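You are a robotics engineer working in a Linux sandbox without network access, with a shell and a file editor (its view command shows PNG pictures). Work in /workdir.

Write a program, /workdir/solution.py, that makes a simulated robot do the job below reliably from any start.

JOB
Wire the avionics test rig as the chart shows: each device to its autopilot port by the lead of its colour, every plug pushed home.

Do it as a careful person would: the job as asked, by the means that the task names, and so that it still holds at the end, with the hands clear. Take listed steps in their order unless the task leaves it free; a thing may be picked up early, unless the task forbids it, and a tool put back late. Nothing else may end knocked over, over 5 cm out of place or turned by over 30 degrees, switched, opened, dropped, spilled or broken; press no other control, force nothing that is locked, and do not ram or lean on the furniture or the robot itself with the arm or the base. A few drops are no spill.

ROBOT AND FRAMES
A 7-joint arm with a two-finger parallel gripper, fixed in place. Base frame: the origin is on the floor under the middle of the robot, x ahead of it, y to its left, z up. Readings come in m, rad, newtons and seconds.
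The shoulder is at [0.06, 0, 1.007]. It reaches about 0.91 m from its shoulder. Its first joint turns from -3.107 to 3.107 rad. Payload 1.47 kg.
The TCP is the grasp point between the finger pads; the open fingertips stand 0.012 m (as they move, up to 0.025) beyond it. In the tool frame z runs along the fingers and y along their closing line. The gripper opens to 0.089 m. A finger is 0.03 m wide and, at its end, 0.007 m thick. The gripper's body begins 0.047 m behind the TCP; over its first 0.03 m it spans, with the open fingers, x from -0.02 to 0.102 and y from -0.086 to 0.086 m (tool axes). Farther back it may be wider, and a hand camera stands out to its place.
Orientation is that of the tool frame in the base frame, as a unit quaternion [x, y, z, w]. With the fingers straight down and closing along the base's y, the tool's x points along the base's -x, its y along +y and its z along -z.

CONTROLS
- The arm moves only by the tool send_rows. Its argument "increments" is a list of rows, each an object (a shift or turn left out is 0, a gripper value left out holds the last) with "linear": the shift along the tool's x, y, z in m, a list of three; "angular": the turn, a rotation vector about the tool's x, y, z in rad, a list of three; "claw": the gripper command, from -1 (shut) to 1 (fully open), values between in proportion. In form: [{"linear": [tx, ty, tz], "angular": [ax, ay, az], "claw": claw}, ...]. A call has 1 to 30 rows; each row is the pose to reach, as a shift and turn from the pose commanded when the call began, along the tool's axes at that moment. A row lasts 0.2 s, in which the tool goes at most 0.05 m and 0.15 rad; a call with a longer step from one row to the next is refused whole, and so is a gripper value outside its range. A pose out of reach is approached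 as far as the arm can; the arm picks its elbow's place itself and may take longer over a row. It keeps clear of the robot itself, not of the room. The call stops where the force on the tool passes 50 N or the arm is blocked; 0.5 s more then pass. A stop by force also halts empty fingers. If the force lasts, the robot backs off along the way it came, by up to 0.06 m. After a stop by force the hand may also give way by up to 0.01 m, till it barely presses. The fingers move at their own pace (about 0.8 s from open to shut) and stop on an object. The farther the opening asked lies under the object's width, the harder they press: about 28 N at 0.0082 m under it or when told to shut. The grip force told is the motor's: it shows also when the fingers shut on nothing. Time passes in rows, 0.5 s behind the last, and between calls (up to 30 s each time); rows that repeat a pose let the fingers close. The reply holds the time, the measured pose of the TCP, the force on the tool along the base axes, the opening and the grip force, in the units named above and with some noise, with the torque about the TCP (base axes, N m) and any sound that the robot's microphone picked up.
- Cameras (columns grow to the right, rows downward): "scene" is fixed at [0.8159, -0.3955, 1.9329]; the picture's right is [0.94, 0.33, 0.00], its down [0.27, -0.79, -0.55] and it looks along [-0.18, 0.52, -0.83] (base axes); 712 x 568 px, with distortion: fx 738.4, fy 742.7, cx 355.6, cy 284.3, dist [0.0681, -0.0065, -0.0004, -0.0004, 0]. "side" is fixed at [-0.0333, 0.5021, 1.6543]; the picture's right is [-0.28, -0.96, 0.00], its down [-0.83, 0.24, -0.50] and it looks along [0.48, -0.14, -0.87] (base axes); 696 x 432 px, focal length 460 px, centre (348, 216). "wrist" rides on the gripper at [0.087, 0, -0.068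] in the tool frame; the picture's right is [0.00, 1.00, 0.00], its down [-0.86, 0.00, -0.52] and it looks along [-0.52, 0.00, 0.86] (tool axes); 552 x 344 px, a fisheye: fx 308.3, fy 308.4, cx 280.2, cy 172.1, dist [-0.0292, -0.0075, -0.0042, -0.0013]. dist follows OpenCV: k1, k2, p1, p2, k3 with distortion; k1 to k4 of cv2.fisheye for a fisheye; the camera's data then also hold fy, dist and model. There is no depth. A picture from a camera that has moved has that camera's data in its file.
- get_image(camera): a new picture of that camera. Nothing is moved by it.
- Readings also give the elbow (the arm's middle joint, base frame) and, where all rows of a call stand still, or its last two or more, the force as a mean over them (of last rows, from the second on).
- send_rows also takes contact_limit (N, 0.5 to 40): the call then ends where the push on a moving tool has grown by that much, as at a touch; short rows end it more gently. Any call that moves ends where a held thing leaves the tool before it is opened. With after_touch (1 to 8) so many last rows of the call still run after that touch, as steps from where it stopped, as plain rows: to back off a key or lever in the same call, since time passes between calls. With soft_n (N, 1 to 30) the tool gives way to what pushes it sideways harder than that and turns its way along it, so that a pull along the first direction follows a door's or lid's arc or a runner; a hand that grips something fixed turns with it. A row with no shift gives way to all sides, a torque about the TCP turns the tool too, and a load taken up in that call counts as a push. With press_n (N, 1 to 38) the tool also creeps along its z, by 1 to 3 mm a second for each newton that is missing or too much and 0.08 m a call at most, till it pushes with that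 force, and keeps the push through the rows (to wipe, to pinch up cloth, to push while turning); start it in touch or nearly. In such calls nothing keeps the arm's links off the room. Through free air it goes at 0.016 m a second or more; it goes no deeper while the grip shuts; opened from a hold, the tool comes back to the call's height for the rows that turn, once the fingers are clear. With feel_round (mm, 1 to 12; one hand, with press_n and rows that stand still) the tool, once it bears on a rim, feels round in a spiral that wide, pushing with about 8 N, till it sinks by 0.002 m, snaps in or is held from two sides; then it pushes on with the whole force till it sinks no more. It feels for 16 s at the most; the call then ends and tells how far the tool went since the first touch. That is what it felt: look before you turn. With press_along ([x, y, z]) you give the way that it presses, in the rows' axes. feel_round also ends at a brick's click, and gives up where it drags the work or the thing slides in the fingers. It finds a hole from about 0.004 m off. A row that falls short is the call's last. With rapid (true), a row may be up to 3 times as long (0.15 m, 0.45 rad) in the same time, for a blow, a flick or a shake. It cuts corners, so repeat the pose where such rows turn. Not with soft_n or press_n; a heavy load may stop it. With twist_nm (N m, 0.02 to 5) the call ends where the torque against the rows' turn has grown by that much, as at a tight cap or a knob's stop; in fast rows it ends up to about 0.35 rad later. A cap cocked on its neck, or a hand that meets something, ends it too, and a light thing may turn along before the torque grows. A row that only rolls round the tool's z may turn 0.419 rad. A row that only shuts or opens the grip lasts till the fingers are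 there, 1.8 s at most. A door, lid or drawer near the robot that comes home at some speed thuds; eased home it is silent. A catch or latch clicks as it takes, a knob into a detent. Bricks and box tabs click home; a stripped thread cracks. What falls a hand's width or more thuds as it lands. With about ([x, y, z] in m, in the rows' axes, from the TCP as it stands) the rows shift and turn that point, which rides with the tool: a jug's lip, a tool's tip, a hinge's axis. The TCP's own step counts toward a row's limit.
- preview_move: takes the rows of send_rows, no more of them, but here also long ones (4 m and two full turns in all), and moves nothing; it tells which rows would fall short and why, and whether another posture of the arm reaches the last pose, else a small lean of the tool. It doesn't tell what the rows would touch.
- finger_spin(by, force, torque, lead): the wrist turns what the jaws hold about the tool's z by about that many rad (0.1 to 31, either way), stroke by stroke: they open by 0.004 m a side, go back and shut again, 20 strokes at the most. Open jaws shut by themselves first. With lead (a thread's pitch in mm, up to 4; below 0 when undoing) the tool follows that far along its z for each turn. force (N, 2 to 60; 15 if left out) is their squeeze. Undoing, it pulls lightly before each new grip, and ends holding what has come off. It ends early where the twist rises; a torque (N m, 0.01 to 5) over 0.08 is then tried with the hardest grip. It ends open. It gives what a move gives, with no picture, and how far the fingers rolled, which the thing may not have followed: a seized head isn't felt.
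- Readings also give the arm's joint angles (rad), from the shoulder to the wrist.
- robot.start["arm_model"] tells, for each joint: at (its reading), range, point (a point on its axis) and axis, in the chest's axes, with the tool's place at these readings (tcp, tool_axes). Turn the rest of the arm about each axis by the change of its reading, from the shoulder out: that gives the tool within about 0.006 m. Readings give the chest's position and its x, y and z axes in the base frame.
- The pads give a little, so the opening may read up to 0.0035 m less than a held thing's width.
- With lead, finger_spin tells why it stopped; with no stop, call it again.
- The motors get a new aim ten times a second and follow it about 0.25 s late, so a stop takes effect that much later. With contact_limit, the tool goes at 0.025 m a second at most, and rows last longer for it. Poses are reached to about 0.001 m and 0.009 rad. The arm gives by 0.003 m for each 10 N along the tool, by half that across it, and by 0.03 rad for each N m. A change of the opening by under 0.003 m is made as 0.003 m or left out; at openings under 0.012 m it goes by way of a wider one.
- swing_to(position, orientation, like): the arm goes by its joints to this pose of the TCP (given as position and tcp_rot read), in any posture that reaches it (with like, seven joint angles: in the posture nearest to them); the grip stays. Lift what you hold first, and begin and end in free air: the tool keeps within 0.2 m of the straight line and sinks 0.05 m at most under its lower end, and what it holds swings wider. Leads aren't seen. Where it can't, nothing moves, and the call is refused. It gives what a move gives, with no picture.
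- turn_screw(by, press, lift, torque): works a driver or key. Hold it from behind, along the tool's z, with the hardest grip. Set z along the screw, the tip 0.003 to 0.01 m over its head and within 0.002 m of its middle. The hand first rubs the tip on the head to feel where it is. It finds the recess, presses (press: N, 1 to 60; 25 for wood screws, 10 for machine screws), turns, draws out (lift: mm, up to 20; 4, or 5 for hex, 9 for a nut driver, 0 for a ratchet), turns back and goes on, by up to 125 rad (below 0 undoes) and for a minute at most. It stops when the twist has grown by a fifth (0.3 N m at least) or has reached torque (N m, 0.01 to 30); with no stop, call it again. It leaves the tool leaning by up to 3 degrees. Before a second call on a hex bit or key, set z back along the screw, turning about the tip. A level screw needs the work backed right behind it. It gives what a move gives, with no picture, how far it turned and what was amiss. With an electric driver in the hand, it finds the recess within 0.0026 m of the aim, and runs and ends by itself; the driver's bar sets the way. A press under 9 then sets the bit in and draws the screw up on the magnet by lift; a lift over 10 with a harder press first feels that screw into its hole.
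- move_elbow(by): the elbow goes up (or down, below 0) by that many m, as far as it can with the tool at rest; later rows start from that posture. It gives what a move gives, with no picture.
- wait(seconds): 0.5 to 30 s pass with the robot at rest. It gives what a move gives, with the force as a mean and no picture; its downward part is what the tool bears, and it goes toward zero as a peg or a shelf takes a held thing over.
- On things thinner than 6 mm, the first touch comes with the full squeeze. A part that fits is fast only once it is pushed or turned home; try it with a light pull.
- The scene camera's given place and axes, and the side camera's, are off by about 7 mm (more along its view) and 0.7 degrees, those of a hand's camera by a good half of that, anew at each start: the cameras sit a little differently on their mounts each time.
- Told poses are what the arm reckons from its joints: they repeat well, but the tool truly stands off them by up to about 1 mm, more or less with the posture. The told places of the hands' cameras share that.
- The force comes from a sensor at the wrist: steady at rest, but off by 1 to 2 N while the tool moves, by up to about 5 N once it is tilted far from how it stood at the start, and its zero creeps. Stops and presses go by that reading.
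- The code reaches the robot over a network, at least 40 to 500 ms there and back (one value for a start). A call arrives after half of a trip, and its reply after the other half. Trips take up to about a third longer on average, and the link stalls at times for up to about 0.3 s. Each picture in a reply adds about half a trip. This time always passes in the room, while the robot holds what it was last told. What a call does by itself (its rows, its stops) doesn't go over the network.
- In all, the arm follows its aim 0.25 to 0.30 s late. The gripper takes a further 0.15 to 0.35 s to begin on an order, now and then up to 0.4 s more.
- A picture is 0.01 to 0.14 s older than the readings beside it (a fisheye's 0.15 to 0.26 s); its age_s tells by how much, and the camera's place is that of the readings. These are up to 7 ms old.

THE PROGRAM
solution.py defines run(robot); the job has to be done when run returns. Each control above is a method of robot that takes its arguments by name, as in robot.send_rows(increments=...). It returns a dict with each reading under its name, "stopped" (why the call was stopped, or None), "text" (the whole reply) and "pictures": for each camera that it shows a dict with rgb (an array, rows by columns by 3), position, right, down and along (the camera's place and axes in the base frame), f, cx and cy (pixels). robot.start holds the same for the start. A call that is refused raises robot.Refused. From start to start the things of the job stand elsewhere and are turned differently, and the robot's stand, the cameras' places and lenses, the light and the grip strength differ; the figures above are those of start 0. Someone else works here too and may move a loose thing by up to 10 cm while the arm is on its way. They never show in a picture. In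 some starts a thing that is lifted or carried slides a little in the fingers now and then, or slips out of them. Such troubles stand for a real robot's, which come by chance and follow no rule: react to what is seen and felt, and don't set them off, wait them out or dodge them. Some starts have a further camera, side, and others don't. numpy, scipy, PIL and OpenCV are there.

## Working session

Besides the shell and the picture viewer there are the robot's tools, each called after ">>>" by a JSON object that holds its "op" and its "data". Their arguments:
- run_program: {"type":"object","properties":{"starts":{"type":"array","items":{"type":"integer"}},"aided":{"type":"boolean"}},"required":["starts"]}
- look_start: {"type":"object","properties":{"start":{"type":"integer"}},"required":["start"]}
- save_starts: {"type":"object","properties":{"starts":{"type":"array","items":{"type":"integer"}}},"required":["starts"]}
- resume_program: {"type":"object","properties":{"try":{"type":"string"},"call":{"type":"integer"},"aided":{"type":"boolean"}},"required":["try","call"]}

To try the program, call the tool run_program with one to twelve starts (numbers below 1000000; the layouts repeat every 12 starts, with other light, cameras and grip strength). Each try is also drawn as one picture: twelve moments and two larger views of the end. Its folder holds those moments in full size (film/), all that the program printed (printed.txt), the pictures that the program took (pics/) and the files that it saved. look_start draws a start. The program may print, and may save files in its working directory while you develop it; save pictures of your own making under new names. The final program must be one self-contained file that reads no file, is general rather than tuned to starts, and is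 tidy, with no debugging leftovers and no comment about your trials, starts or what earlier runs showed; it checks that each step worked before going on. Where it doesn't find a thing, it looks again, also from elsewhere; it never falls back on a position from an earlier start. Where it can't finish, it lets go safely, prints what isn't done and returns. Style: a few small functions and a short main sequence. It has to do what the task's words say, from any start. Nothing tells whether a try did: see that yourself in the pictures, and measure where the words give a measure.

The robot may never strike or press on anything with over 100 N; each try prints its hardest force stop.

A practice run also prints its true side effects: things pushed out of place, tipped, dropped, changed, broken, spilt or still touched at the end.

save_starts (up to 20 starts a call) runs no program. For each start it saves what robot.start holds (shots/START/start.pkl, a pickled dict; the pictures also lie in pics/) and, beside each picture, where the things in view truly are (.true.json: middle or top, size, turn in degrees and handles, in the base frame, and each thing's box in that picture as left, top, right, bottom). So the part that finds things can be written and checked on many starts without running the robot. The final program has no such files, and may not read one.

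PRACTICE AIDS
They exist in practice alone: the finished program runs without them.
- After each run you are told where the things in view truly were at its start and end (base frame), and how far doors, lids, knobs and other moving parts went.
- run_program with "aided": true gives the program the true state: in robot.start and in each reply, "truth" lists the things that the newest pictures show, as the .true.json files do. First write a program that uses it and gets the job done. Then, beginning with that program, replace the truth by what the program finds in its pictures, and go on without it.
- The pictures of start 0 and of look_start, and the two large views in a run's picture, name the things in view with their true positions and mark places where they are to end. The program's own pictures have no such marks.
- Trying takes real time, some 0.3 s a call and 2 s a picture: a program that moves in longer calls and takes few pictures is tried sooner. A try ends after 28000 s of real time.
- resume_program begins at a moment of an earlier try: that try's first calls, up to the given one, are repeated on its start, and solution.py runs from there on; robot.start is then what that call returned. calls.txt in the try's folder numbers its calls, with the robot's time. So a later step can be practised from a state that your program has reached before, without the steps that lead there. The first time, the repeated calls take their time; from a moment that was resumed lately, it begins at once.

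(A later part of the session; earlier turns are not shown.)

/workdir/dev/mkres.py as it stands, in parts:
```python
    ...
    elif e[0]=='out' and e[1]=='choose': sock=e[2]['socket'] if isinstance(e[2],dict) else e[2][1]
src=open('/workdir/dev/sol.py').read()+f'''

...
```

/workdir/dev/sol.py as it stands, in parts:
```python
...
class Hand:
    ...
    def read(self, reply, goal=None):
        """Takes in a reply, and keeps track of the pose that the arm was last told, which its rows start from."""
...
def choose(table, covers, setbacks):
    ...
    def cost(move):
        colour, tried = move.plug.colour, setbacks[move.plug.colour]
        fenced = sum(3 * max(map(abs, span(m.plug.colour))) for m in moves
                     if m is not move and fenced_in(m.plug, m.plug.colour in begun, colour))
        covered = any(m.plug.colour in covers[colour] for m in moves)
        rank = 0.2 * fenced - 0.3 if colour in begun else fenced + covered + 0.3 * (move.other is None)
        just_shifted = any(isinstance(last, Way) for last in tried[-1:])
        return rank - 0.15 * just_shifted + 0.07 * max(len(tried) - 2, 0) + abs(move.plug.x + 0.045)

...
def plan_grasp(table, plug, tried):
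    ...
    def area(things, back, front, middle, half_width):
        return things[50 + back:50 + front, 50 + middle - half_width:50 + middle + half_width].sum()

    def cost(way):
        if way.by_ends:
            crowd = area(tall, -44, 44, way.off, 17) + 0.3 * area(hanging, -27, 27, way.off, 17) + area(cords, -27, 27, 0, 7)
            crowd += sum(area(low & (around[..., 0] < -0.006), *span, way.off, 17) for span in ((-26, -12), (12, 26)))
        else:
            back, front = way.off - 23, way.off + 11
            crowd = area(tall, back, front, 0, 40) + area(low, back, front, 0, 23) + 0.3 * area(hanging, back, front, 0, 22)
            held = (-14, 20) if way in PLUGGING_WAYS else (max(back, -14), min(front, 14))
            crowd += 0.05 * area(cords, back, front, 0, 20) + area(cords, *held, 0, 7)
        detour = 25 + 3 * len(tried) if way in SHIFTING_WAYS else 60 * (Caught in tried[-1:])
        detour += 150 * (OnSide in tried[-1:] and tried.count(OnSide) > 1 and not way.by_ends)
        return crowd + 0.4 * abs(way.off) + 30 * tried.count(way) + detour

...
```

View /workdir/tmp/a.png

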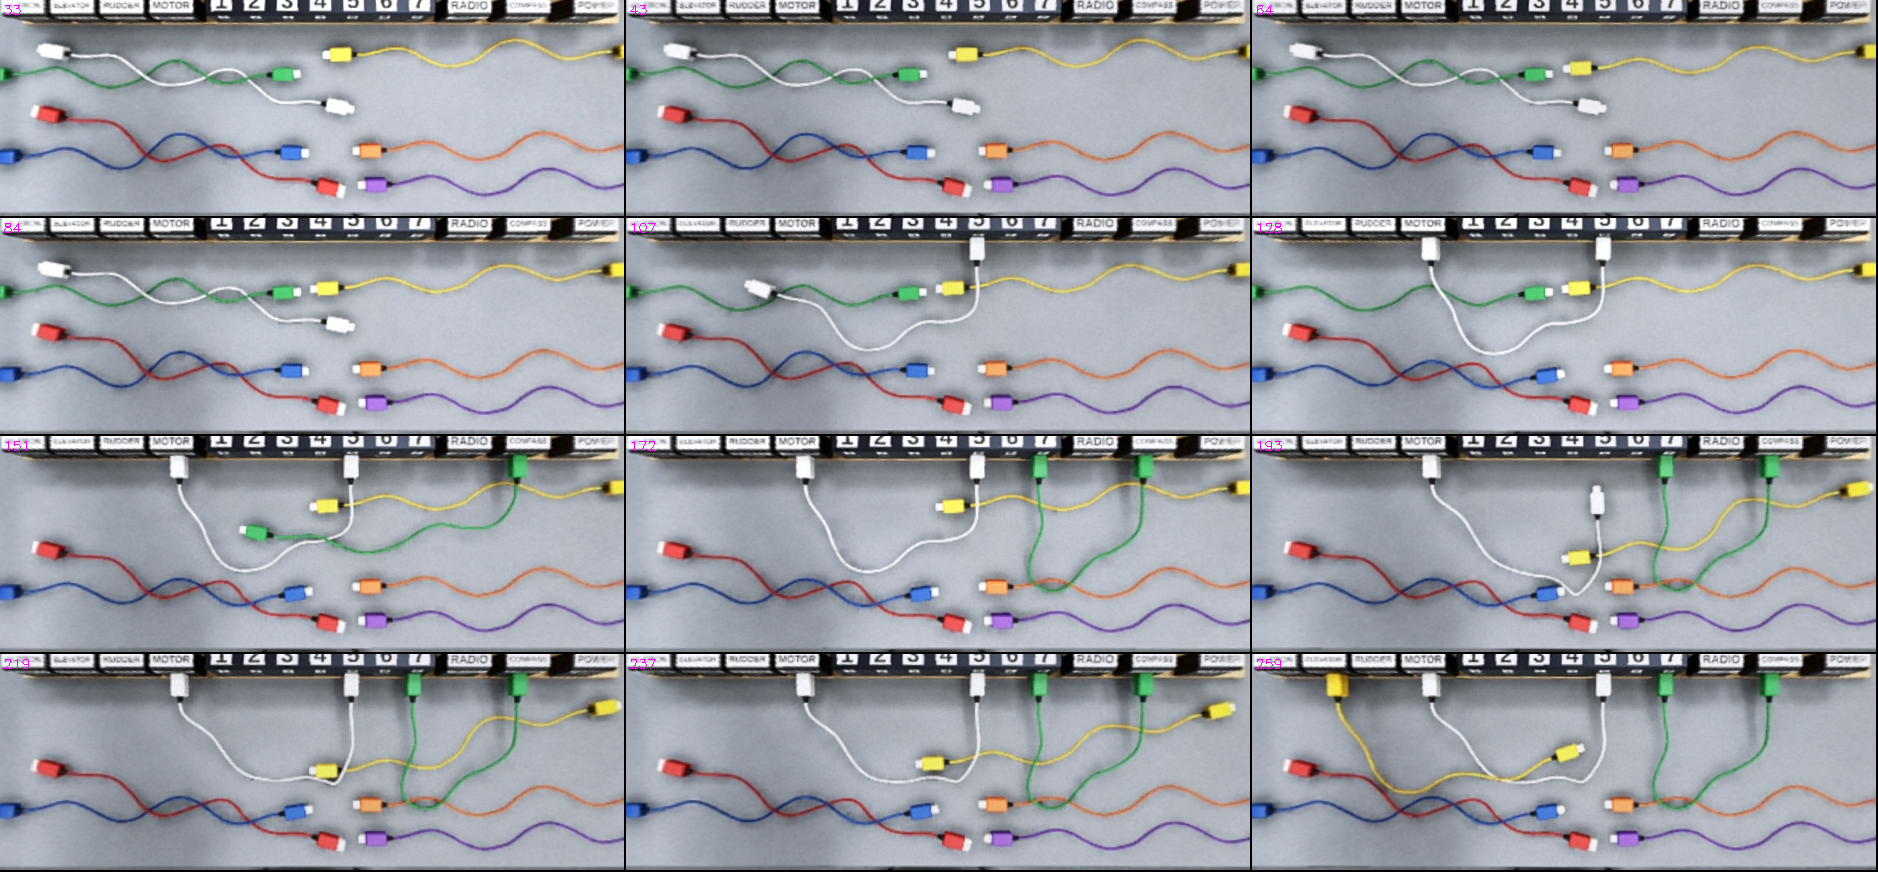

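```bash
cd /workdir; python - <<'E'
s=open('dev/sol.py').read()
def rep(a,b,n=1):
    global s
    assert s.count(a)==n,(a,s.count(a))
    s=s.replace(a,b)
rep("0.3 * area(hanging, back, front, 0, 22)","0.3 * area(hanging, back - 7, front, 0, 22)")
rep("rank = 0.2 * fenced - 0.3 if","rank = 0.2 * fenced - 0.45 if")
open('dev/sol.py','w').write(s)
E
python dev/brief.py 026_start9 026_start21 026_start26 026_start38 026_start50 | sed -E 's/ h-?[0-9.]+,-?[0-9.]+,-?[0-9.]+ p-?[0-9]+//; s/\[snap x-[0-9]+\]/OK/; s/ w1[56].[019]//; s/^([0-9]+) [0-9]+s/\1/; s/ S0//; s/,1\.[0-9]+\)/)/' | cut -c1-100 | paste - - | cut -c1-170; python dev/sv.py tmp/a.png 3 026_start2 8 20
```

```text
=== 026_start9 [0.7076 -0.0357 0.7292 0.0004] [0.0008 0.0047 -0.0012 0.0017 -0.0012 -0.0004] floor -	47 COMPASS g(-65,65,-105°) pull-95,-230 OK
72 7 g(-76,78,99°) pull-80,-108 OK	96 ELEVATOR y(-44,-34,78°) pull-45,365 OK
121 3 y(-72,7,-78°) pull-80,36 OK	145 POWER r(-108,59,-90°) pull-55,-365 OK
170 6 r(-80,-2,84°) pull-80,-72 OK	194 RUDDER p(-199,-35,93°) pull-185,370 OK
219 2 p(-182,-2,-63°) pull-80,72 OK	243 AILERON o(-159,-60,87°) pull-175,330 OK
268 1 o(-201,50,-102°) pull-80,108 OK	292 RADIO b(-119,-23,-81°) pull-175,-165 OK
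311 4 b(-200,108,108°) pull-80,0 OK	329 5 w(-145,44,-87°) pull-145,-36 OK
347 MOTOR w(-169,252,87°) pull-80,165 OK P38	=== 026_start21 [0.7105 -0.0364 0.7298 -0.0007] [-0.0067 -0.0010 0.0058 0.0015 -0.0003 -0.0007] floo
47 COMPASS g(-66,66,-105°) pull-95,-230 OK	72 7 g(-77,80,99°) pull-80,-108 OK
96 ELEVATOR y(-44,-35,78°) pull-45,365 OK	121 3 y(-70,7,-78°) pull-80,36 OK
145 POWER r(-107,59,-93°) pull-55,-365 OK	170 6 r(-79,-4,84°) pull-80,-72 OK
194 AILERON o(-159,-60,87°) pull-155,330 OK	219 1 o(-186,45,-99°) pull-80,108 OK
243 RADIO b(-119,-23,-81°) pull-175,-165 OK	262 4 b(-205,91,96°) pull-80,0 OK
280 5 w(-146,44,-90°) pull-145,-36 OK	298 MOTOR w(-166,251,96°) pull-80,165 OK
316 RUDDER p(-186,-37,90°) pull-185,280 OK	335 2 p(-184,-65,-99°) pull-80,72 OK
=== 026_start26 [0.7082 -0.0342 0.7290 -0.0005] [0.0013 0.0013 -0.0031 -0.0092 0.0073 -0.0010] floor	44 ELEVATOR ASIDE55 y(-38,-26,93°) E0 w26.1 down
60 ELEVATOR ASIDE61 y(-55,-33,93°) w15.8 down	76 5 w(-102,-20,-102°) w15.8 pull-115,-36 OK P38
101 MOTOR w(-64,256,60°) w15.8 pull-80,165 OK	119 COMPASS g(-63,46,-87°) w15.8 pull-65,-230 OK
138 7 g(-89,78,78°) w15.8 pull-80,-108 OK	156 ELEVATOR y(-57,-10,93°) E-6 w26.1 down
178 ELEVATOR y(-71,19,93°) w15.8 pull-135,275 OK	197 3 y(-94,-31,-72°) w15.8 pull-80,36 OK
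215 AILERON o(-158,-63,87°) w15.8 pull-55,330 OK	234 1 o(-118,29,-81°) w15.8 pull-80,108 OK
252 RADIO b(-164,33,-81°) w15.8 pull-105,-165 OK P38	272 POWER r(-205,-14,-108°) w15.8 pull-125,-365 OK
291 6 r(-131,-10,78°) w15.8 pull-80,-72 OK	309 4 b(-162,128,96°) w15.8 pull-80,0 OK
327 RUDDER p(-200,-70,90°) w15.8 pull-195,370 OK	346 2 p(-195,0,-66°) w15.8 pull-80,72 OK
=== 026_start38 [0.7095 -0.0336 0.7282 0.0017] [-0.0002 0.0015 0.0027 -0.0018 -0.0037 -0.0061] floor	35 ELEVATOR ASIDE55 y(-38,-25,93°) E0 w26.0 down
51 ELEVATOR ASIDE41 y(-55,-11,93°) down	67 5 w(-102,-20,-99°) pull-115,-36 OK
85 MOTOR w(-64,256,63°) pull-80,165 OK	103 COMPASS g(-65,46,-84°) pull-65,-230 OK
122 7 g(-89,78,78°) pull-80,-108 OK	140 ELEVATOR y(-56,-9,93°) E-3 w26.0 down
156 ELEVATOR y(-68,20,93°) pull-135,275 OK	175 3 y(-101,-31,-75°) pull-80,36 OK
193 RADIO ASIDE1 b(-165,33,-81°) down	209 POWER r(-203,-9,-102°) pull-195,-305 OK P38
229 6 r(-163,6,72°) pull-80,-72 OK	247 AILERON o(-148,-64,87°) S-6 pull-45,330 OK
266 1 o(-113,31,-75°) pull-80,108 OK	284 RADIO b(-137,-36,-48°) pull-135,-285 OK
303 4 b(-170,112,87°) pull-80,0 OK	321 RUDDER p(-200,-69,90°) pull-195,370 OK
340 2 p(-194,-1,-66°) pull-80,72 OK	=== 026_start50 [0.7085 -0.0347 0.7296 0.0005] [-0.0009 -0.0036 -0.0031 -0.0046 -0.0044 -0.0075] flo
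47 COMPASS g(-63,47,-87°) pull-105,-230 OK	66 7 g(-109,89,96°) pull-80,-108 OK
90 MOTOR ASIDE90 w(-60,9,114°) S12 w13.2 STR(-61,12,) down	112 ELEVATOR y(-36,-26,93°) E0 w26.0 down
134 ELEVATOR y(-69,-37,96°) pull-125,275 OK	159 3 y(-44,-20,-57°) pull-80,36 OK
183 MOTOR w(-46,78,81°) pull-45,225 OK	201 5 w(-120,-125,-108°) pull-80,-36 OK
225 POWER r(-203,-8,-105°) pull-115,-365 OK P38	251 6 r(-115,-7,84°) pull-80,-72 OK
269 AILERON o(-158,-64,84°) pull-155,330 OK	294 1 o(-187,45,-102°) pull-80,108 OK
312 RADIO b(-133,30,-90°) pull-135,-285 OK P38	332 4 b(-138,105,75°) pull-80,0 OK
350 RUDDER p(-200,-70,90°) pull-195,370 OK	369 2 p(-195,0,-66°) w16.4 pull-80,72 OK
```

View /workdir/tmp/a.png

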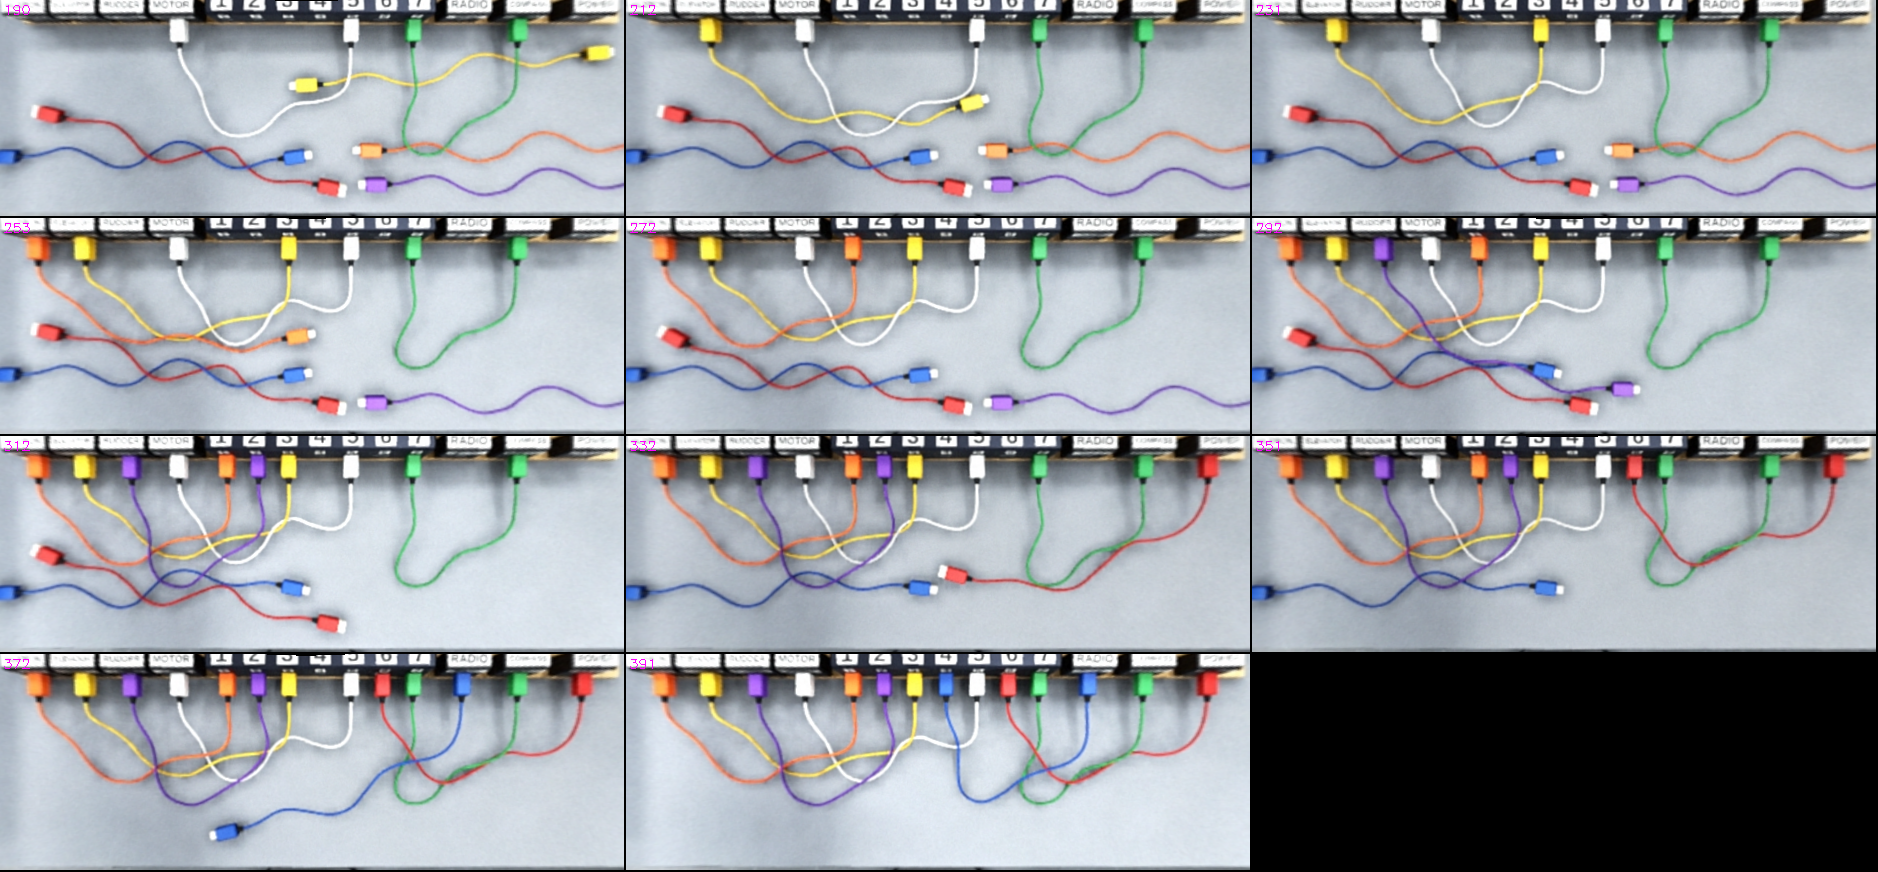

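```bash
cd /workdir; python - <<'E'
import ast,collections
src=open('dev/sol.py').read(); t=ast.parse(src)
loads=collections.Counter(n.id for n in ast.walk(t) if isinstance(n,ast.Name) and isinstance(n.ctx,ast.Load))+collections.Counter(n.attr for n in ast.walk(t) if isinstance(n,ast.Attribute))
for n in ast.walk(t):
    if isinstance(n,(ast.FunctionDef,ast.ClassDef)) and not loads[n.name]: print('unused def',n.name)
    if isinstance(n,ast.alias) and not loads[(n.asname or n.name)]: print('unused import',n.name)
    if isinstance(n,ast.Name) and isinstance(n.ctx,ast.Store) and not loads[n.id]: print('unused',n.id,n.lineno)
    if isinstance(n,ast.FunctionDef):
        l={m.id for m in ast.walk(n) if isinstance(m,ast.Name) and isinstance(m.ctx,ast.Load)}
        for a in n.args.args:
            if a.arg not in l: print('unused arg',n.name,a.arg)
        for m in ast.walk(n):
            if isinstance(m,ast.Name) and isinstance(m.ctx,ast.Store) and m.id not in l and m.id!='_': print('unused local',n.name,m.id)
print([(i+1,len(l)) for i,l in enumerate(src.splitlines()) if len(l)>120])
E
sed -n '/^def span/,/^def inspect/p' dev/sol.py
```

```text
unused def run
unused def __init__
unused def __init__
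unused def __init__
unused _ 906
unused _ 144
unused _ 218
unused _ 310
unused _ 310
unused _ 458
unused _ 499
unused _ 715
unused _ 715
unused _ 784
unused _ 804
unused _ 404
unused _ 773
unused _ 151
unused _ 453
[(275, 121), (496, 130), (502, 135), (564, 126), (654, 125), (658, 128), (720, 123), (726, 129), (749, 122), (771, 122), (783, 125), (811, 125), (859, 123), (871, 124)]
def span(colour):
    return sorted(SOCKETS[socket] for socket in CHART[colour])


def traps(loop, colour, dragged=False):
    """Whether one lead's loop, which can be dragged a little way, could fence in another that is too short to go round it."""
    fence = np.clip(SOCKETS[CHART[colour][0]], *span(loop))
    out, back = (abs(fence - SOCKETS[end]) for end in CHART[colour])
    return out < 0.31 + 0.025 * dragged and out + back > 0.37


def fenced_in(plug, begun, colour):
    """Whether a loose plug's lead could no longer be finished once the lead of this colour is."""
    right, left = span(colour)
    depth = 0.26 - 0.45 * (left - right)
    return traps(colour, plug.colour, right < plug.y < left) and (begun or plug.x > -depth)


def step_aside(plug, sockets):
    """How far a loose plug has to go ahead, along y, so that no cord from these sockets will lie on it."""
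    gaps = [SOCKETS[socket] - plug.y for socket in sockets if abs(SOCKETS[socket] - plug.y) < 0.045]
    return gaps[0] + np.copysign(0.065, plug.yaw) if gaps and plug.x > -0.085 else 0


def next_moves(table):
    """For each unfinished lead: the plug that draws it along, that plug's socket, and the other loose plug."""
    moves = []
    for colour in CHART:
        sockets = open_sockets(colour, table.seated)
        ends = sorted([p for p in table.plugs if p.colour == colour][:len(sockets)], key=lambda p: p.y)
        if ends:
            first = 0 if np.mean([p.y for p in ends]) > np.mean([SOCKETS[s] for s in sockets]) else -1
            moves.append(Move(ends.pop(first), sockets[first], ends[0] if ends else None, 0))
    if not moves:
        raise Failed("no loose plug is in sight")
    return moves


def choose(table, covers, setbacks):
    """The next move. A begun lead is finished first; then comes the one nearest to the rig that is under no loose
    lead and fences none in.

    Plugs that crowd it, or lie under its sockets, step aside first; a lead with an end out of sight is drawn forth.
    """
    moves = next_moves(table)
    begun = [colour for colour in CHART if len(open_sockets(colour, table.seated)) == 1]

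    def cost(move):
        colour, tried = move.plug.colour, setbacks[move.plug.colour]
        fenced = sum(3 * max(map(abs, span(m.plug.colour))) for m in moves
                     if m is not move and fenced_in(m.plug, m.plug.colour in begun, colour))
        covered = any(m.plug.colour in covers[colour] for m in moves)
        rank = 0.2 * fenced - 0.45 if colour in begun else fenced + covered + 0.3 * (move.other is None)
        just_shifted = any(isinstance(last, Way) for last in tried[-1:])
        return rank - 0.15 * just_shifted + 0.07 * max(len(tried) - 2, 0) + abs(move.plug.x + 0.045)

    best = min(moves, key=cost)
    moves.remove(best)
    plug, tries = best.plug, len(setbacks[best.plug.colour])
    for move in moves:
        aside, turns = step_aside(move.plug, CHART[plug.colour]), len(setbacks[move.plug.colour])
        if aside and plug.colour not in begun and turns < 2:
            return move._replace(aside=aside)
        if apart(move.plug, plug) < 0.045 and tries > turns + 1:
            return move._replace(aside=np.copysign(0.035, move.plug.y - plug.y))
    if best.other is None and plug.colour not in begun and tries < 3:
        return best._replace(aside=np.copysign(0.08, plug.yaw))
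    return best


def inspect(hand, plug, seated):
```

```bash
cd /workdir; wc -l dev/sol.py; sed -n 1,330p dev/sol.py
```

```text
922 dev/sol.py
"""Wires the avionics test rig: each device to its autopilot port by the lead of its colour.

All planning is in the rig's frame: the origin is on the table under the mouth of port 4, x points
into the rig, y to the left and z up. A hand pose is (x, y, z, yaw, tilt); yaw is the way a held
plug points, and the fingers are tilted that way.
"""
from collections import namedtuple
from contextlib import suppress
from functools import lru_cache
from itertools import permutations

import cv2
import numpy as np
from numpy.lib.stride_tricks import sliding_window_view
from scipy.ndimage import gaussian_filter1d, maximum_filter
from scipy.optimize import differential_evolution, least_squares
from scipy.spatial.transform import Rotation

DEG = np.pi / 180
CHART = {"orange": ("AILERON", "1"), "yellow": ("ELEVATOR", "3"), "purple": ("RUDDER", "2"),
         "white": ("MOTOR", "5"), "blue": ("RADIO", "4"), "green": ("COMPASS", "7"), "red": ("POWER", "6")}
HUES = {"red": 358, "orange": 24, "yellow": 54, "green": 138, "blue": 215, "purple": 275}

# The rig, the leads and the fingers, in m.
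DEVICES = {"AILERON": 0.33, "ELEVATOR": 0.275, "RUDDER": 0.22, "MOTOR": 0.165,
           "RADIO": -0.165, "COMPASS": -0.23, "POWER": -0.305}
PORTS = {str(n): 0.036 * (4 - n) for n in range(1, 8)}
SOCKETS = {**DEVICES, **PORTS}
LABELS = [((0.0125, y, 0.0503), (0.0083, 0.024)) for y in DEVICES.values()] + \
         [((0.0168, y, 0.0553), (0.0115, 0.0115)) for y in PORTS.values()]
RIG_BOXES = [((-0.005, -0.385, 0), (0.2, 0.385, 0.009)), ((-0.001, -0.335, 0), (0.2, 0.36, 0.057))]
TABLE_HEIGHT, HOLE_HEIGHT, WORK_DEPTH = 0.73, 0.031, 0.235
HALF_LENGTH, HALF_WIDTH, PLUG_AXIS, TIP_LENGTH = 0.013, 0.008, 0.0065, 0.009
FINGER_LENGTH, FINGER_HALF_WIDTH, FULL_OPENING = 0.025, 0.015, 0.0889
FLAT_WIDTH = HALF_WIDTH + PLUG_AXIS
NOSE, LEAD_LENGTH, CARRY_HEIGHT, REACH = HALF_LENGTH + TIP_LENGTH, 0.36, 0.052, 0.635
LOOK_TILT, FORWARD, UP = 15 * DEG, np.array([1, 0, 0, 0, 0]), np.array([0, 0, 1, 0, 0])
SIGHTINGS = [(-0.07, 0, 0.26, 0, 15), (-0.07, 0, 0.2, -25, 15), (-0.07, 0.22, 0.12, 0, 10), (-0.04, 0.1, 0.11, -90, 15),
             (-0.08, 0, 0.11, 0, 35), (-0.04, -0.1, 0.11, 90, 15), (-0.07, -0.2, 0.11, 0, 15)]
CELL, YAWS = 0.001, np.arange(-180, 180, 3) * DEG

Plug = namedtuple("Plug", "colour x y yaw score")
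Grip = namedtuple("Grip", "plug pose")
Move = namedtuple("Move", "plug socket other aside")
Way = namedtuple("Way", "by_ends off")
PLUGGING_WAYS = [Way(False, 0), Way(False, -6)]
SHIFTING_WAYS = [Way(False, off) for off in (-13, 12, 18, 25)] + [Way(True, off) for off in range(-15, 16, 3)]


class Failed(Exception):
    """A step did not work."""


class Caught(Failed):
    """A lead did not come along; its plug is best shifted before the next try."""


class OnSide(Failed):
    """A plug lies on its narrow side; if that lasts, it has to be rolled over."""


class NoseUp(Failed):
    """A plug pointed too far upward in the fingers; it is best taken with more tilt."""


def heading(yaw):
    return np.array([np.cos(yaw), np.sin(yaw), 0.0])


def spin(yaw):
    return Rotation.from_euler("z", yaw).as_matrix()


def wrap(angle):
    return (angle + np.pi) % (2 * np.pi) - np.pi


def grid(xs, ys, z):
    return np.stack(np.broadcast_arrays(xs[:, None], ys[None, :], z), -1)


STENCIL = grid(np.arange(-30, 31) * CELL, np.arange(-30, 31) * CELL, 0)


# ---------------------------------------------------------------- seeing

class View:
    """A picture with its camera placed in the rig's frame (x, y, z, yaw in the base frame)."""

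    def __init__(self, picture, frame, mount=np.zeros(6)):
        self.picture = picture
        axes = Rotation.from_matrix(np.column_stack([picture[k] for k in ("right", "down", "along")]))
        self.place = spin(-frame[3]) @ (picture["position"] + axes.apply(mount[:3]) - frame[:3])
        self.axes = spin(-frame[3]) @ (axes * Rotation.from_rotvec(mount[3:])).as_matrix()

    def project(self, points):
        p, q = self.picture, (np.asarray(points) - self.place) @ self.axes
        k = p.get("dist", np.zeros(5))
        off = np.hypot(q[..., 0], q[..., 1]) + 1e-12
        angle = np.minimum(np.arctan2(off, q[..., 2]), 1.3)
        if p.get("model") == "fisheye":
            radius = angle * np.polyval([k[3], k[2], k[1], k[0], 1], angle ** 2)
        else:
            r = np.tan(np.minimum(angle, 1.0))
            radius = r * np.polyval([k[4], k[1], k[0], 1], r ** 2)
        return q[..., :2] * (radius / off)[..., None] * (p["f"], p.get("fy", p["f"])) + (p["cx"], p["cy"])

    def sample(self, points):
        """The colours at a grid of points, and which of the points are in the picture."""
        rgb, uv = self.picture["rgb"], self.project(points).astype(np.float32)
        inside = ((uv > 1) & (uv < np.array(rgb.shape[1::-1]) - 2)).all(-1)
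        return cv2.remap(rgb.astype(np.float32), uv[..., 0], uv[..., 1], cv2.INTER_LINEAR), inside

    def hidden(self, points, boxes):
        """Which points lie in or behind one of the boxes."""
        hit, ray = np.zeros(points.shape[:-1], bool), points - self.place + 1e-9
        for box in boxes:
            a, b = ((np.array(corner) - self.place) / ray for corner in box)
            hit |= np.minimum(a, b).max(-1) < np.minimum(np.maximum(a, b).min(-1), 1)
        return hit


def label_pattern(step):
    """Weights for the row of white labels on their dark boxes, and the part of the pattern that counts."""
    fine = grid(np.arange(-0.009, 0.045, CELL), np.arange(-0.345, 0.366, CELL), 0)
    white, known = np.zeros(fine.shape[:2]), abs(fine[..., 1]) < 0.13
    for centre, half in LABELS:
        gap = abs(fine[..., :2] - centre[:2]) - half
        white[gap.max(-1) < 0] = 1
        known |= (gap[..., 1] < 0.005) & (fine[..., 0] < 0.026)
    return [cv2.resize(np.float32(a), None, fx=CELL / step, fy=CELL / step, interpolation=cv2.INTER_AREA)
            for a in ((white - white[known].mean()) * known, known)]


def match_rig(picture, frame, yaws, xs, ys, step):
    """Searches for the row of labels; gives the likely frames of the rig with their scores, the best first."""
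    (pattern, known), view, matches = label_pattern(step), View(picture, frame), []
    for yaw in yaws:
        points = grid(np.arange(*xs, step), np.arange(*ys, step), 0.052) @ spin(yaw).T
        spots = cv2.morphologyEx(view.sample(points)[0].min(2), cv2.MORPH_TOPHAT, np.ones((1, int(0.066 / step))))
        mean, square = (cv2.matchTemplate(a, known, cv2.TM_CCORR) / known.sum() for a in (spots, spots ** 2))
        score = cv2.matchTemplate(spots, pattern, cv2.TM_CCORR) / np.sqrt(
            (square - mean ** 2 + 200) * known.sum() * (pattern ** 2).sum())
        for _ in range(3):
            i, j = np.unravel_index(score.argmax(), score.shape)
            origin = points[i, j] + spin(yaw) @ (0.008, 0.344, -0.052)
            matches.append((score[i, j], np.r_[frame[:3] + spin(frame[3]) @ origin, frame[3] + yaw]))
            cv2.circle(score, (int(j), int(i)), int(0.08 / step), 0, -1)
    kept = []
    for score, found in sorted(matches, key=lambda match: -match[0]):
        if all(np.linalg.norm(found - other) > 0.08 for _, other in kept):
            kept.append((score, found))
    return kept


def find_label(view, centre, half, slack, step=0.0002):
    """The pixel of a label's middle, from its four edges; None where it is not plainly seen."""
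    spans = [np.arange(-h - slack - 0.002, h + slack + 0.002, step) for h in half]
    rgb, inside = view.sample(grid(*spans, 0) + centre)
    ray = view.place - centre
    if not inside.all() or ray[2] / (ray @ ray) < 2.5:
        return None
    found, shifts = np.array(centre), np.arange(-slack, slack, 0.00005)
    for axis in (0, 1):
        band = np.compress(abs(spans[1 - axis]) < 0.8 * half[1 - axis], rgb.min(2), 1 - axis)
        profile = np.percentile(band, 80, 1 - axis)
        slope = gaussian_filter1d(profile / profile.max(), 3, order=1) / step
        rise, fall = (side * np.interp(shifts - side * half[axis], spans[axis], slope) for side in (1, -1))
        best = np.argmax(rise + fall)
        if min(rise[best], fall[best]) < 100 or best in (0, len(shifts) - 1):
            return None
        found[axis] += shifts[best]
    return view.project(found)


def fit_rig(pictures, frame, mount, spread, slack):
    """Refines the rig's frame and the camera's mount, within their spread, so that the labels fit."""
    start = state = np.r_[frame, mount]
    for slack in (slack, 0.002):
        seen = []
        for picture in pictures:
            view = View(picture, state[:4], state[4:])
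            pairs = [(centre, find_label(view, centre, half, slack)) for centre, half in LABELS]
            pairs = [pair for pair in pairs if pair[1] is not None]
            if pairs:
                seen.append((picture, *map(np.array, zip(*pairs))))
        if len(seen) < len(pictures):
            raise Failed("the rig's labels are not where they were")

        def misfit(change):
            s = start + change * spread
            errors = [View(picture, s[:4], s[4:]).project(centres) - pixels for picture, centres, pixels in seen]
            return np.r_[np.concatenate(errors).ravel() / 0.4, change]

        state = start + least_squares(misfit, (state - start) / spread, loss="soft_l1").x * spread
    return state[:4], state[4:]


def colour_maps(view, points, boxes):
    """For a grid of points: how much each looks like each lead's colour, and like black."""
    rgb, seen = view.sample(points)
    seen &= ~view.hidden(points, boxes)
    table = np.percentile(rgb[seen & (points[..., 0] > -WORK_DEPTH)], 60, axis=0).astype(np.float32)
    hue, saturation, value = cv2.split(cv2.cvtColor(rgb / table, cv2.COLOR_RGB2HSV))
    vivid = np.clip((saturation - 0.2) / 0.2, 0, 1) * (value > 0.4) * seen
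    nearest = np.argmin([abs(wrap((hue - h) * DEG)) for h in HUES.values()], 0)
    maps = {colour: vivid * (nearest == n) for n, colour in enumerate(HUES)}
    grey = np.where(seen & (value > 0.7) & (saturation < 0.2), 100 * (rgb / table).min(2), 100)
    ground = cv2.medianBlur(np.uint8(grey.clip(0, 255)), 61).astype(np.float32)
    headroom = np.clip(0.7 * (25500 / table.max() - ground), 4, 25)
    maps["white"] = np.clip((grey - ground) / headroom, 0, 1) * (grey != 100) * (value > 0.9)
    maps["black"] = np.clip((0.65 - value) / 0.35, 0, 1) * seen
    return maps


def patch(points, x, y, yaw, along, across):
    """How much of each grid cell lies in a rectangle, given by its spans along and across a heading."""
    u, v, _ = np.moveaxis((points - (x, y, 0)) @ spin(yaw), -1, 0)
    margin = np.minimum(np.minimum(u - along[0], along[1] - u), np.minimum(v - across[0], across[1] - v))
    return np.clip(margin / CELL + 0.5, 0, 1)


@lru_cache(None)
def plug_patterns(colour):
    """For each yaw, weights for the maps of the colour, white and black: a plug's body, pale tip and strain relief."""
    length, width, patterns = HALF_LENGTH, HALF_WIDTH, []
    for yaw in YAWS:
        body, around, tip, relief = (patch(STENCIL, 0, 0, yaw, along, (-side, side)) for along, side in (
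            ((-length, length), width), ((-length - 0.005, length + 0.005), width + 0.005),
            ((length, length + TIP_LENGTH), 0.005), ((-length - 0.006, -length), 0.003)))
        around = (around - body) * (1 - tip * (colour == "white"))
        body, around, tip, relief = (a / a.sum() for a in (body, around, tip, relief))
        patterns.append(np.stack([body - 0.8 * around, 0.25 * tip, 0.4 * (relief - tip)]).ravel())
    return np.float32(patterns)


def find_plugs(maps, points, colour):
    """The plugs of one colour in the maps, the plainest first."""
    layers = np.pad(np.float32([maps[colour], maps["white"], maps["black"]]), ((0, 0), (38, 38), (38, 38)))
    mass, plugs = cv2.GaussianBlur(np.float32(maps[colour]), (0, 0), 5), []
    while mass.max() > 0.35 and len(plugs) < 25:
        i, j = np.unravel_index(mass.argmax(), mass.shape)
        windows = sliding_window_view(layers[:, i:i + 77, j:j + 77], (3, 61, 61)).reshape(17 * 17, -1)
        scores = plug_patterns(colour) @ windows.T
        n, di, dj = np.unravel_index(scores.argmax(), (len(YAWS), 17, 17))
        x, y = points[i, j, :2] + (np.array([di, dj]) - 8) * CELL
        plugs.append(Plug(colour, x, y, YAWS[n], scores.max()))
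        cv2.circle(mass, (int(j), int(i)), 20, 0, -1)
    return distinct(plugs)


def distinct(plugs):
    """The plain ones of the plugs, each only once."""
    kept = []
    for plug in sorted(plugs, key=lambda p: -p.score):
        new = all(k.colour != plug.colour or apart(k, plug) > 0.02 for k in kept)
        if new and plug.score > 0.8 and plug.x > -WORK_DEPTH - 0.015:
            kept.append(plug)
    return kept


def apart(a, b):
    return np.hypot(a.x - b.x, a.y - b.y)


def plug_edges(colour):
    """For each edge of a plug seen from the front: points just outside it, just inside it, and amid its part."""
    side, top = (7.3, 3.1) if colour == "red" else (4.77, 1.7)
    tip, body = (17, 0, top), (-4, 0, 6.5)
    edges = [((u, -v, w), (u, v, w), (out, 0, 0), part) for u, v, w, out, part in (
        (22.4, 3, top, 1, tip), (22.4, 3, -top, 1, tip), (13, 3, top, -1, tip), (-11.7, 5.5, 6.5, -1, body),
        (-21.7, 1, 1, -1, (-19.5, 0, 1)))]
    edges += [((u, out * v, w), (u + 4.5, out * v, w), (0, out, 0), part) for out in (1, -1)
              for u, v, w, part in ((16.5, side, top, tip), (7, 8.1, 5, body))]
    return np.array([[np.linspace(a, b, 5) + 0.4 * np.array(out), np.linspace(a, b, 5) - 0.4 * np.array(out), [part] * 5]
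                     for a, b, out, part in edges]) / 1000


def find_held_plug(view, colour, expected):
    """The middle and the upward pitch of the plug in the fingers, from its edges; in doubt, it is held level."""
    edges = plug_edges(colour)

    def misfit(guesses):
        turns = Rotation.from_euler("y", -guesses[3:].T).as_matrix()
        points = np.einsum("nij,kj->nki", turns, edges.reshape(-1, 3)) + (expected + guesses[:3].T)[:, None]
        rgb = view.sample(points)[0].reshape(-1, *edges.shape)
        outside, inside = np.moveaxis(np.linalg.norm(rgb[:, :, :2] - rgb[:, :, 2:], axis=-1).mean(-1), -1, 0)
        contrast = np.log(20 + (outside - inside).clip(0))
        level = 1 / (1 + (guesses[2] / 0.0012) ** 2 + (guesses[3] / (1.5 * DEG)) ** 2)
        return -level - contrast[:, :2].max(1) - contrast[:, 2:].sum(1)

    bounds = [(-0.01, 0.01), (-0.003, 0.003), (-0.012, 0.018), (-20 * DEG, 30 * DEG)]
    best = differential_evolution(misfit, bounds, strategy="randtobest1bin", maxiter=70, popsize=80, tol=0, seed=0,
                                  polish=False, updating="deferred", vectorized=True).x
    return expected + best[:3], best[3]


def filled_sockets(view):
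    """The sockets at whose mouth a plug of the right colour is seen."""
    points = grid(np.arange(-0.12, 0, CELL), np.arange(-0.35, 0.37, CELL), HOLE_HEIGHT + 0.006)
    maps = colour_maps(view, points, [])
    return {socket for colour, pair in CHART.items() for socket in pair if np.average(
        maps[colour], weights=patch(points, 0, SOCKETS[socket], 0, (-0.016, -0.004), (-0.005, 0.005))) > 0.5}


def cord_pieces(shares):
    """Numbers the unbroken pieces of cord in the map of a colour, leaving out plugs and specks."""
    mask = np.uint8(shares > 0.5)
    mask &= 1 - cv2.dilate(cv2.erode(mask, np.ones((8, 8))), np.ones((17, 17)))
    _, pieces, stats, _ = cv2.connectedComponentsWithStats(mask)
    return pieces * (stats[pieces, cv2.CC_STAT_AREA] > 70) * (mask.sum() > 400)


def find_covers(views):
    """For each lead, the leads that lie across it. Where two cross more than once, the outermost crossing counts."""
    outermost = dict.fromkeys(permutations(CHART, 2), 0)
    for view in views:
        points = grid(np.arange(-WORK_DEPTH, 0, CELL), view.place[1] + np.arange(-0.15, 0.15, CELL), 0.003)
        cords = {colour: cord_pieces(shares) for colour, shares in colour_maps(view, points, RIG_BOXES).items()}
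        for upper, lower in outermost:
            ends = cords[lower] * maximum_filter(cords[upper] > 0, 7)
            cut = (ends > 0) & (ends < maximum_filter(ends, 41))
            outermost[upper, lower] = abs(points[cut, 1]).max(initial=outermost[upper, lower])
    return {b: [a for a in CHART if a != b and outermost[a, b] > outermost[b, a]] for b in CHART}


class Table:
    """What one picture shows of the table: a map of each colour, and the loose plugs."""

    def __init__(self, view, xs, ys, seated):
```

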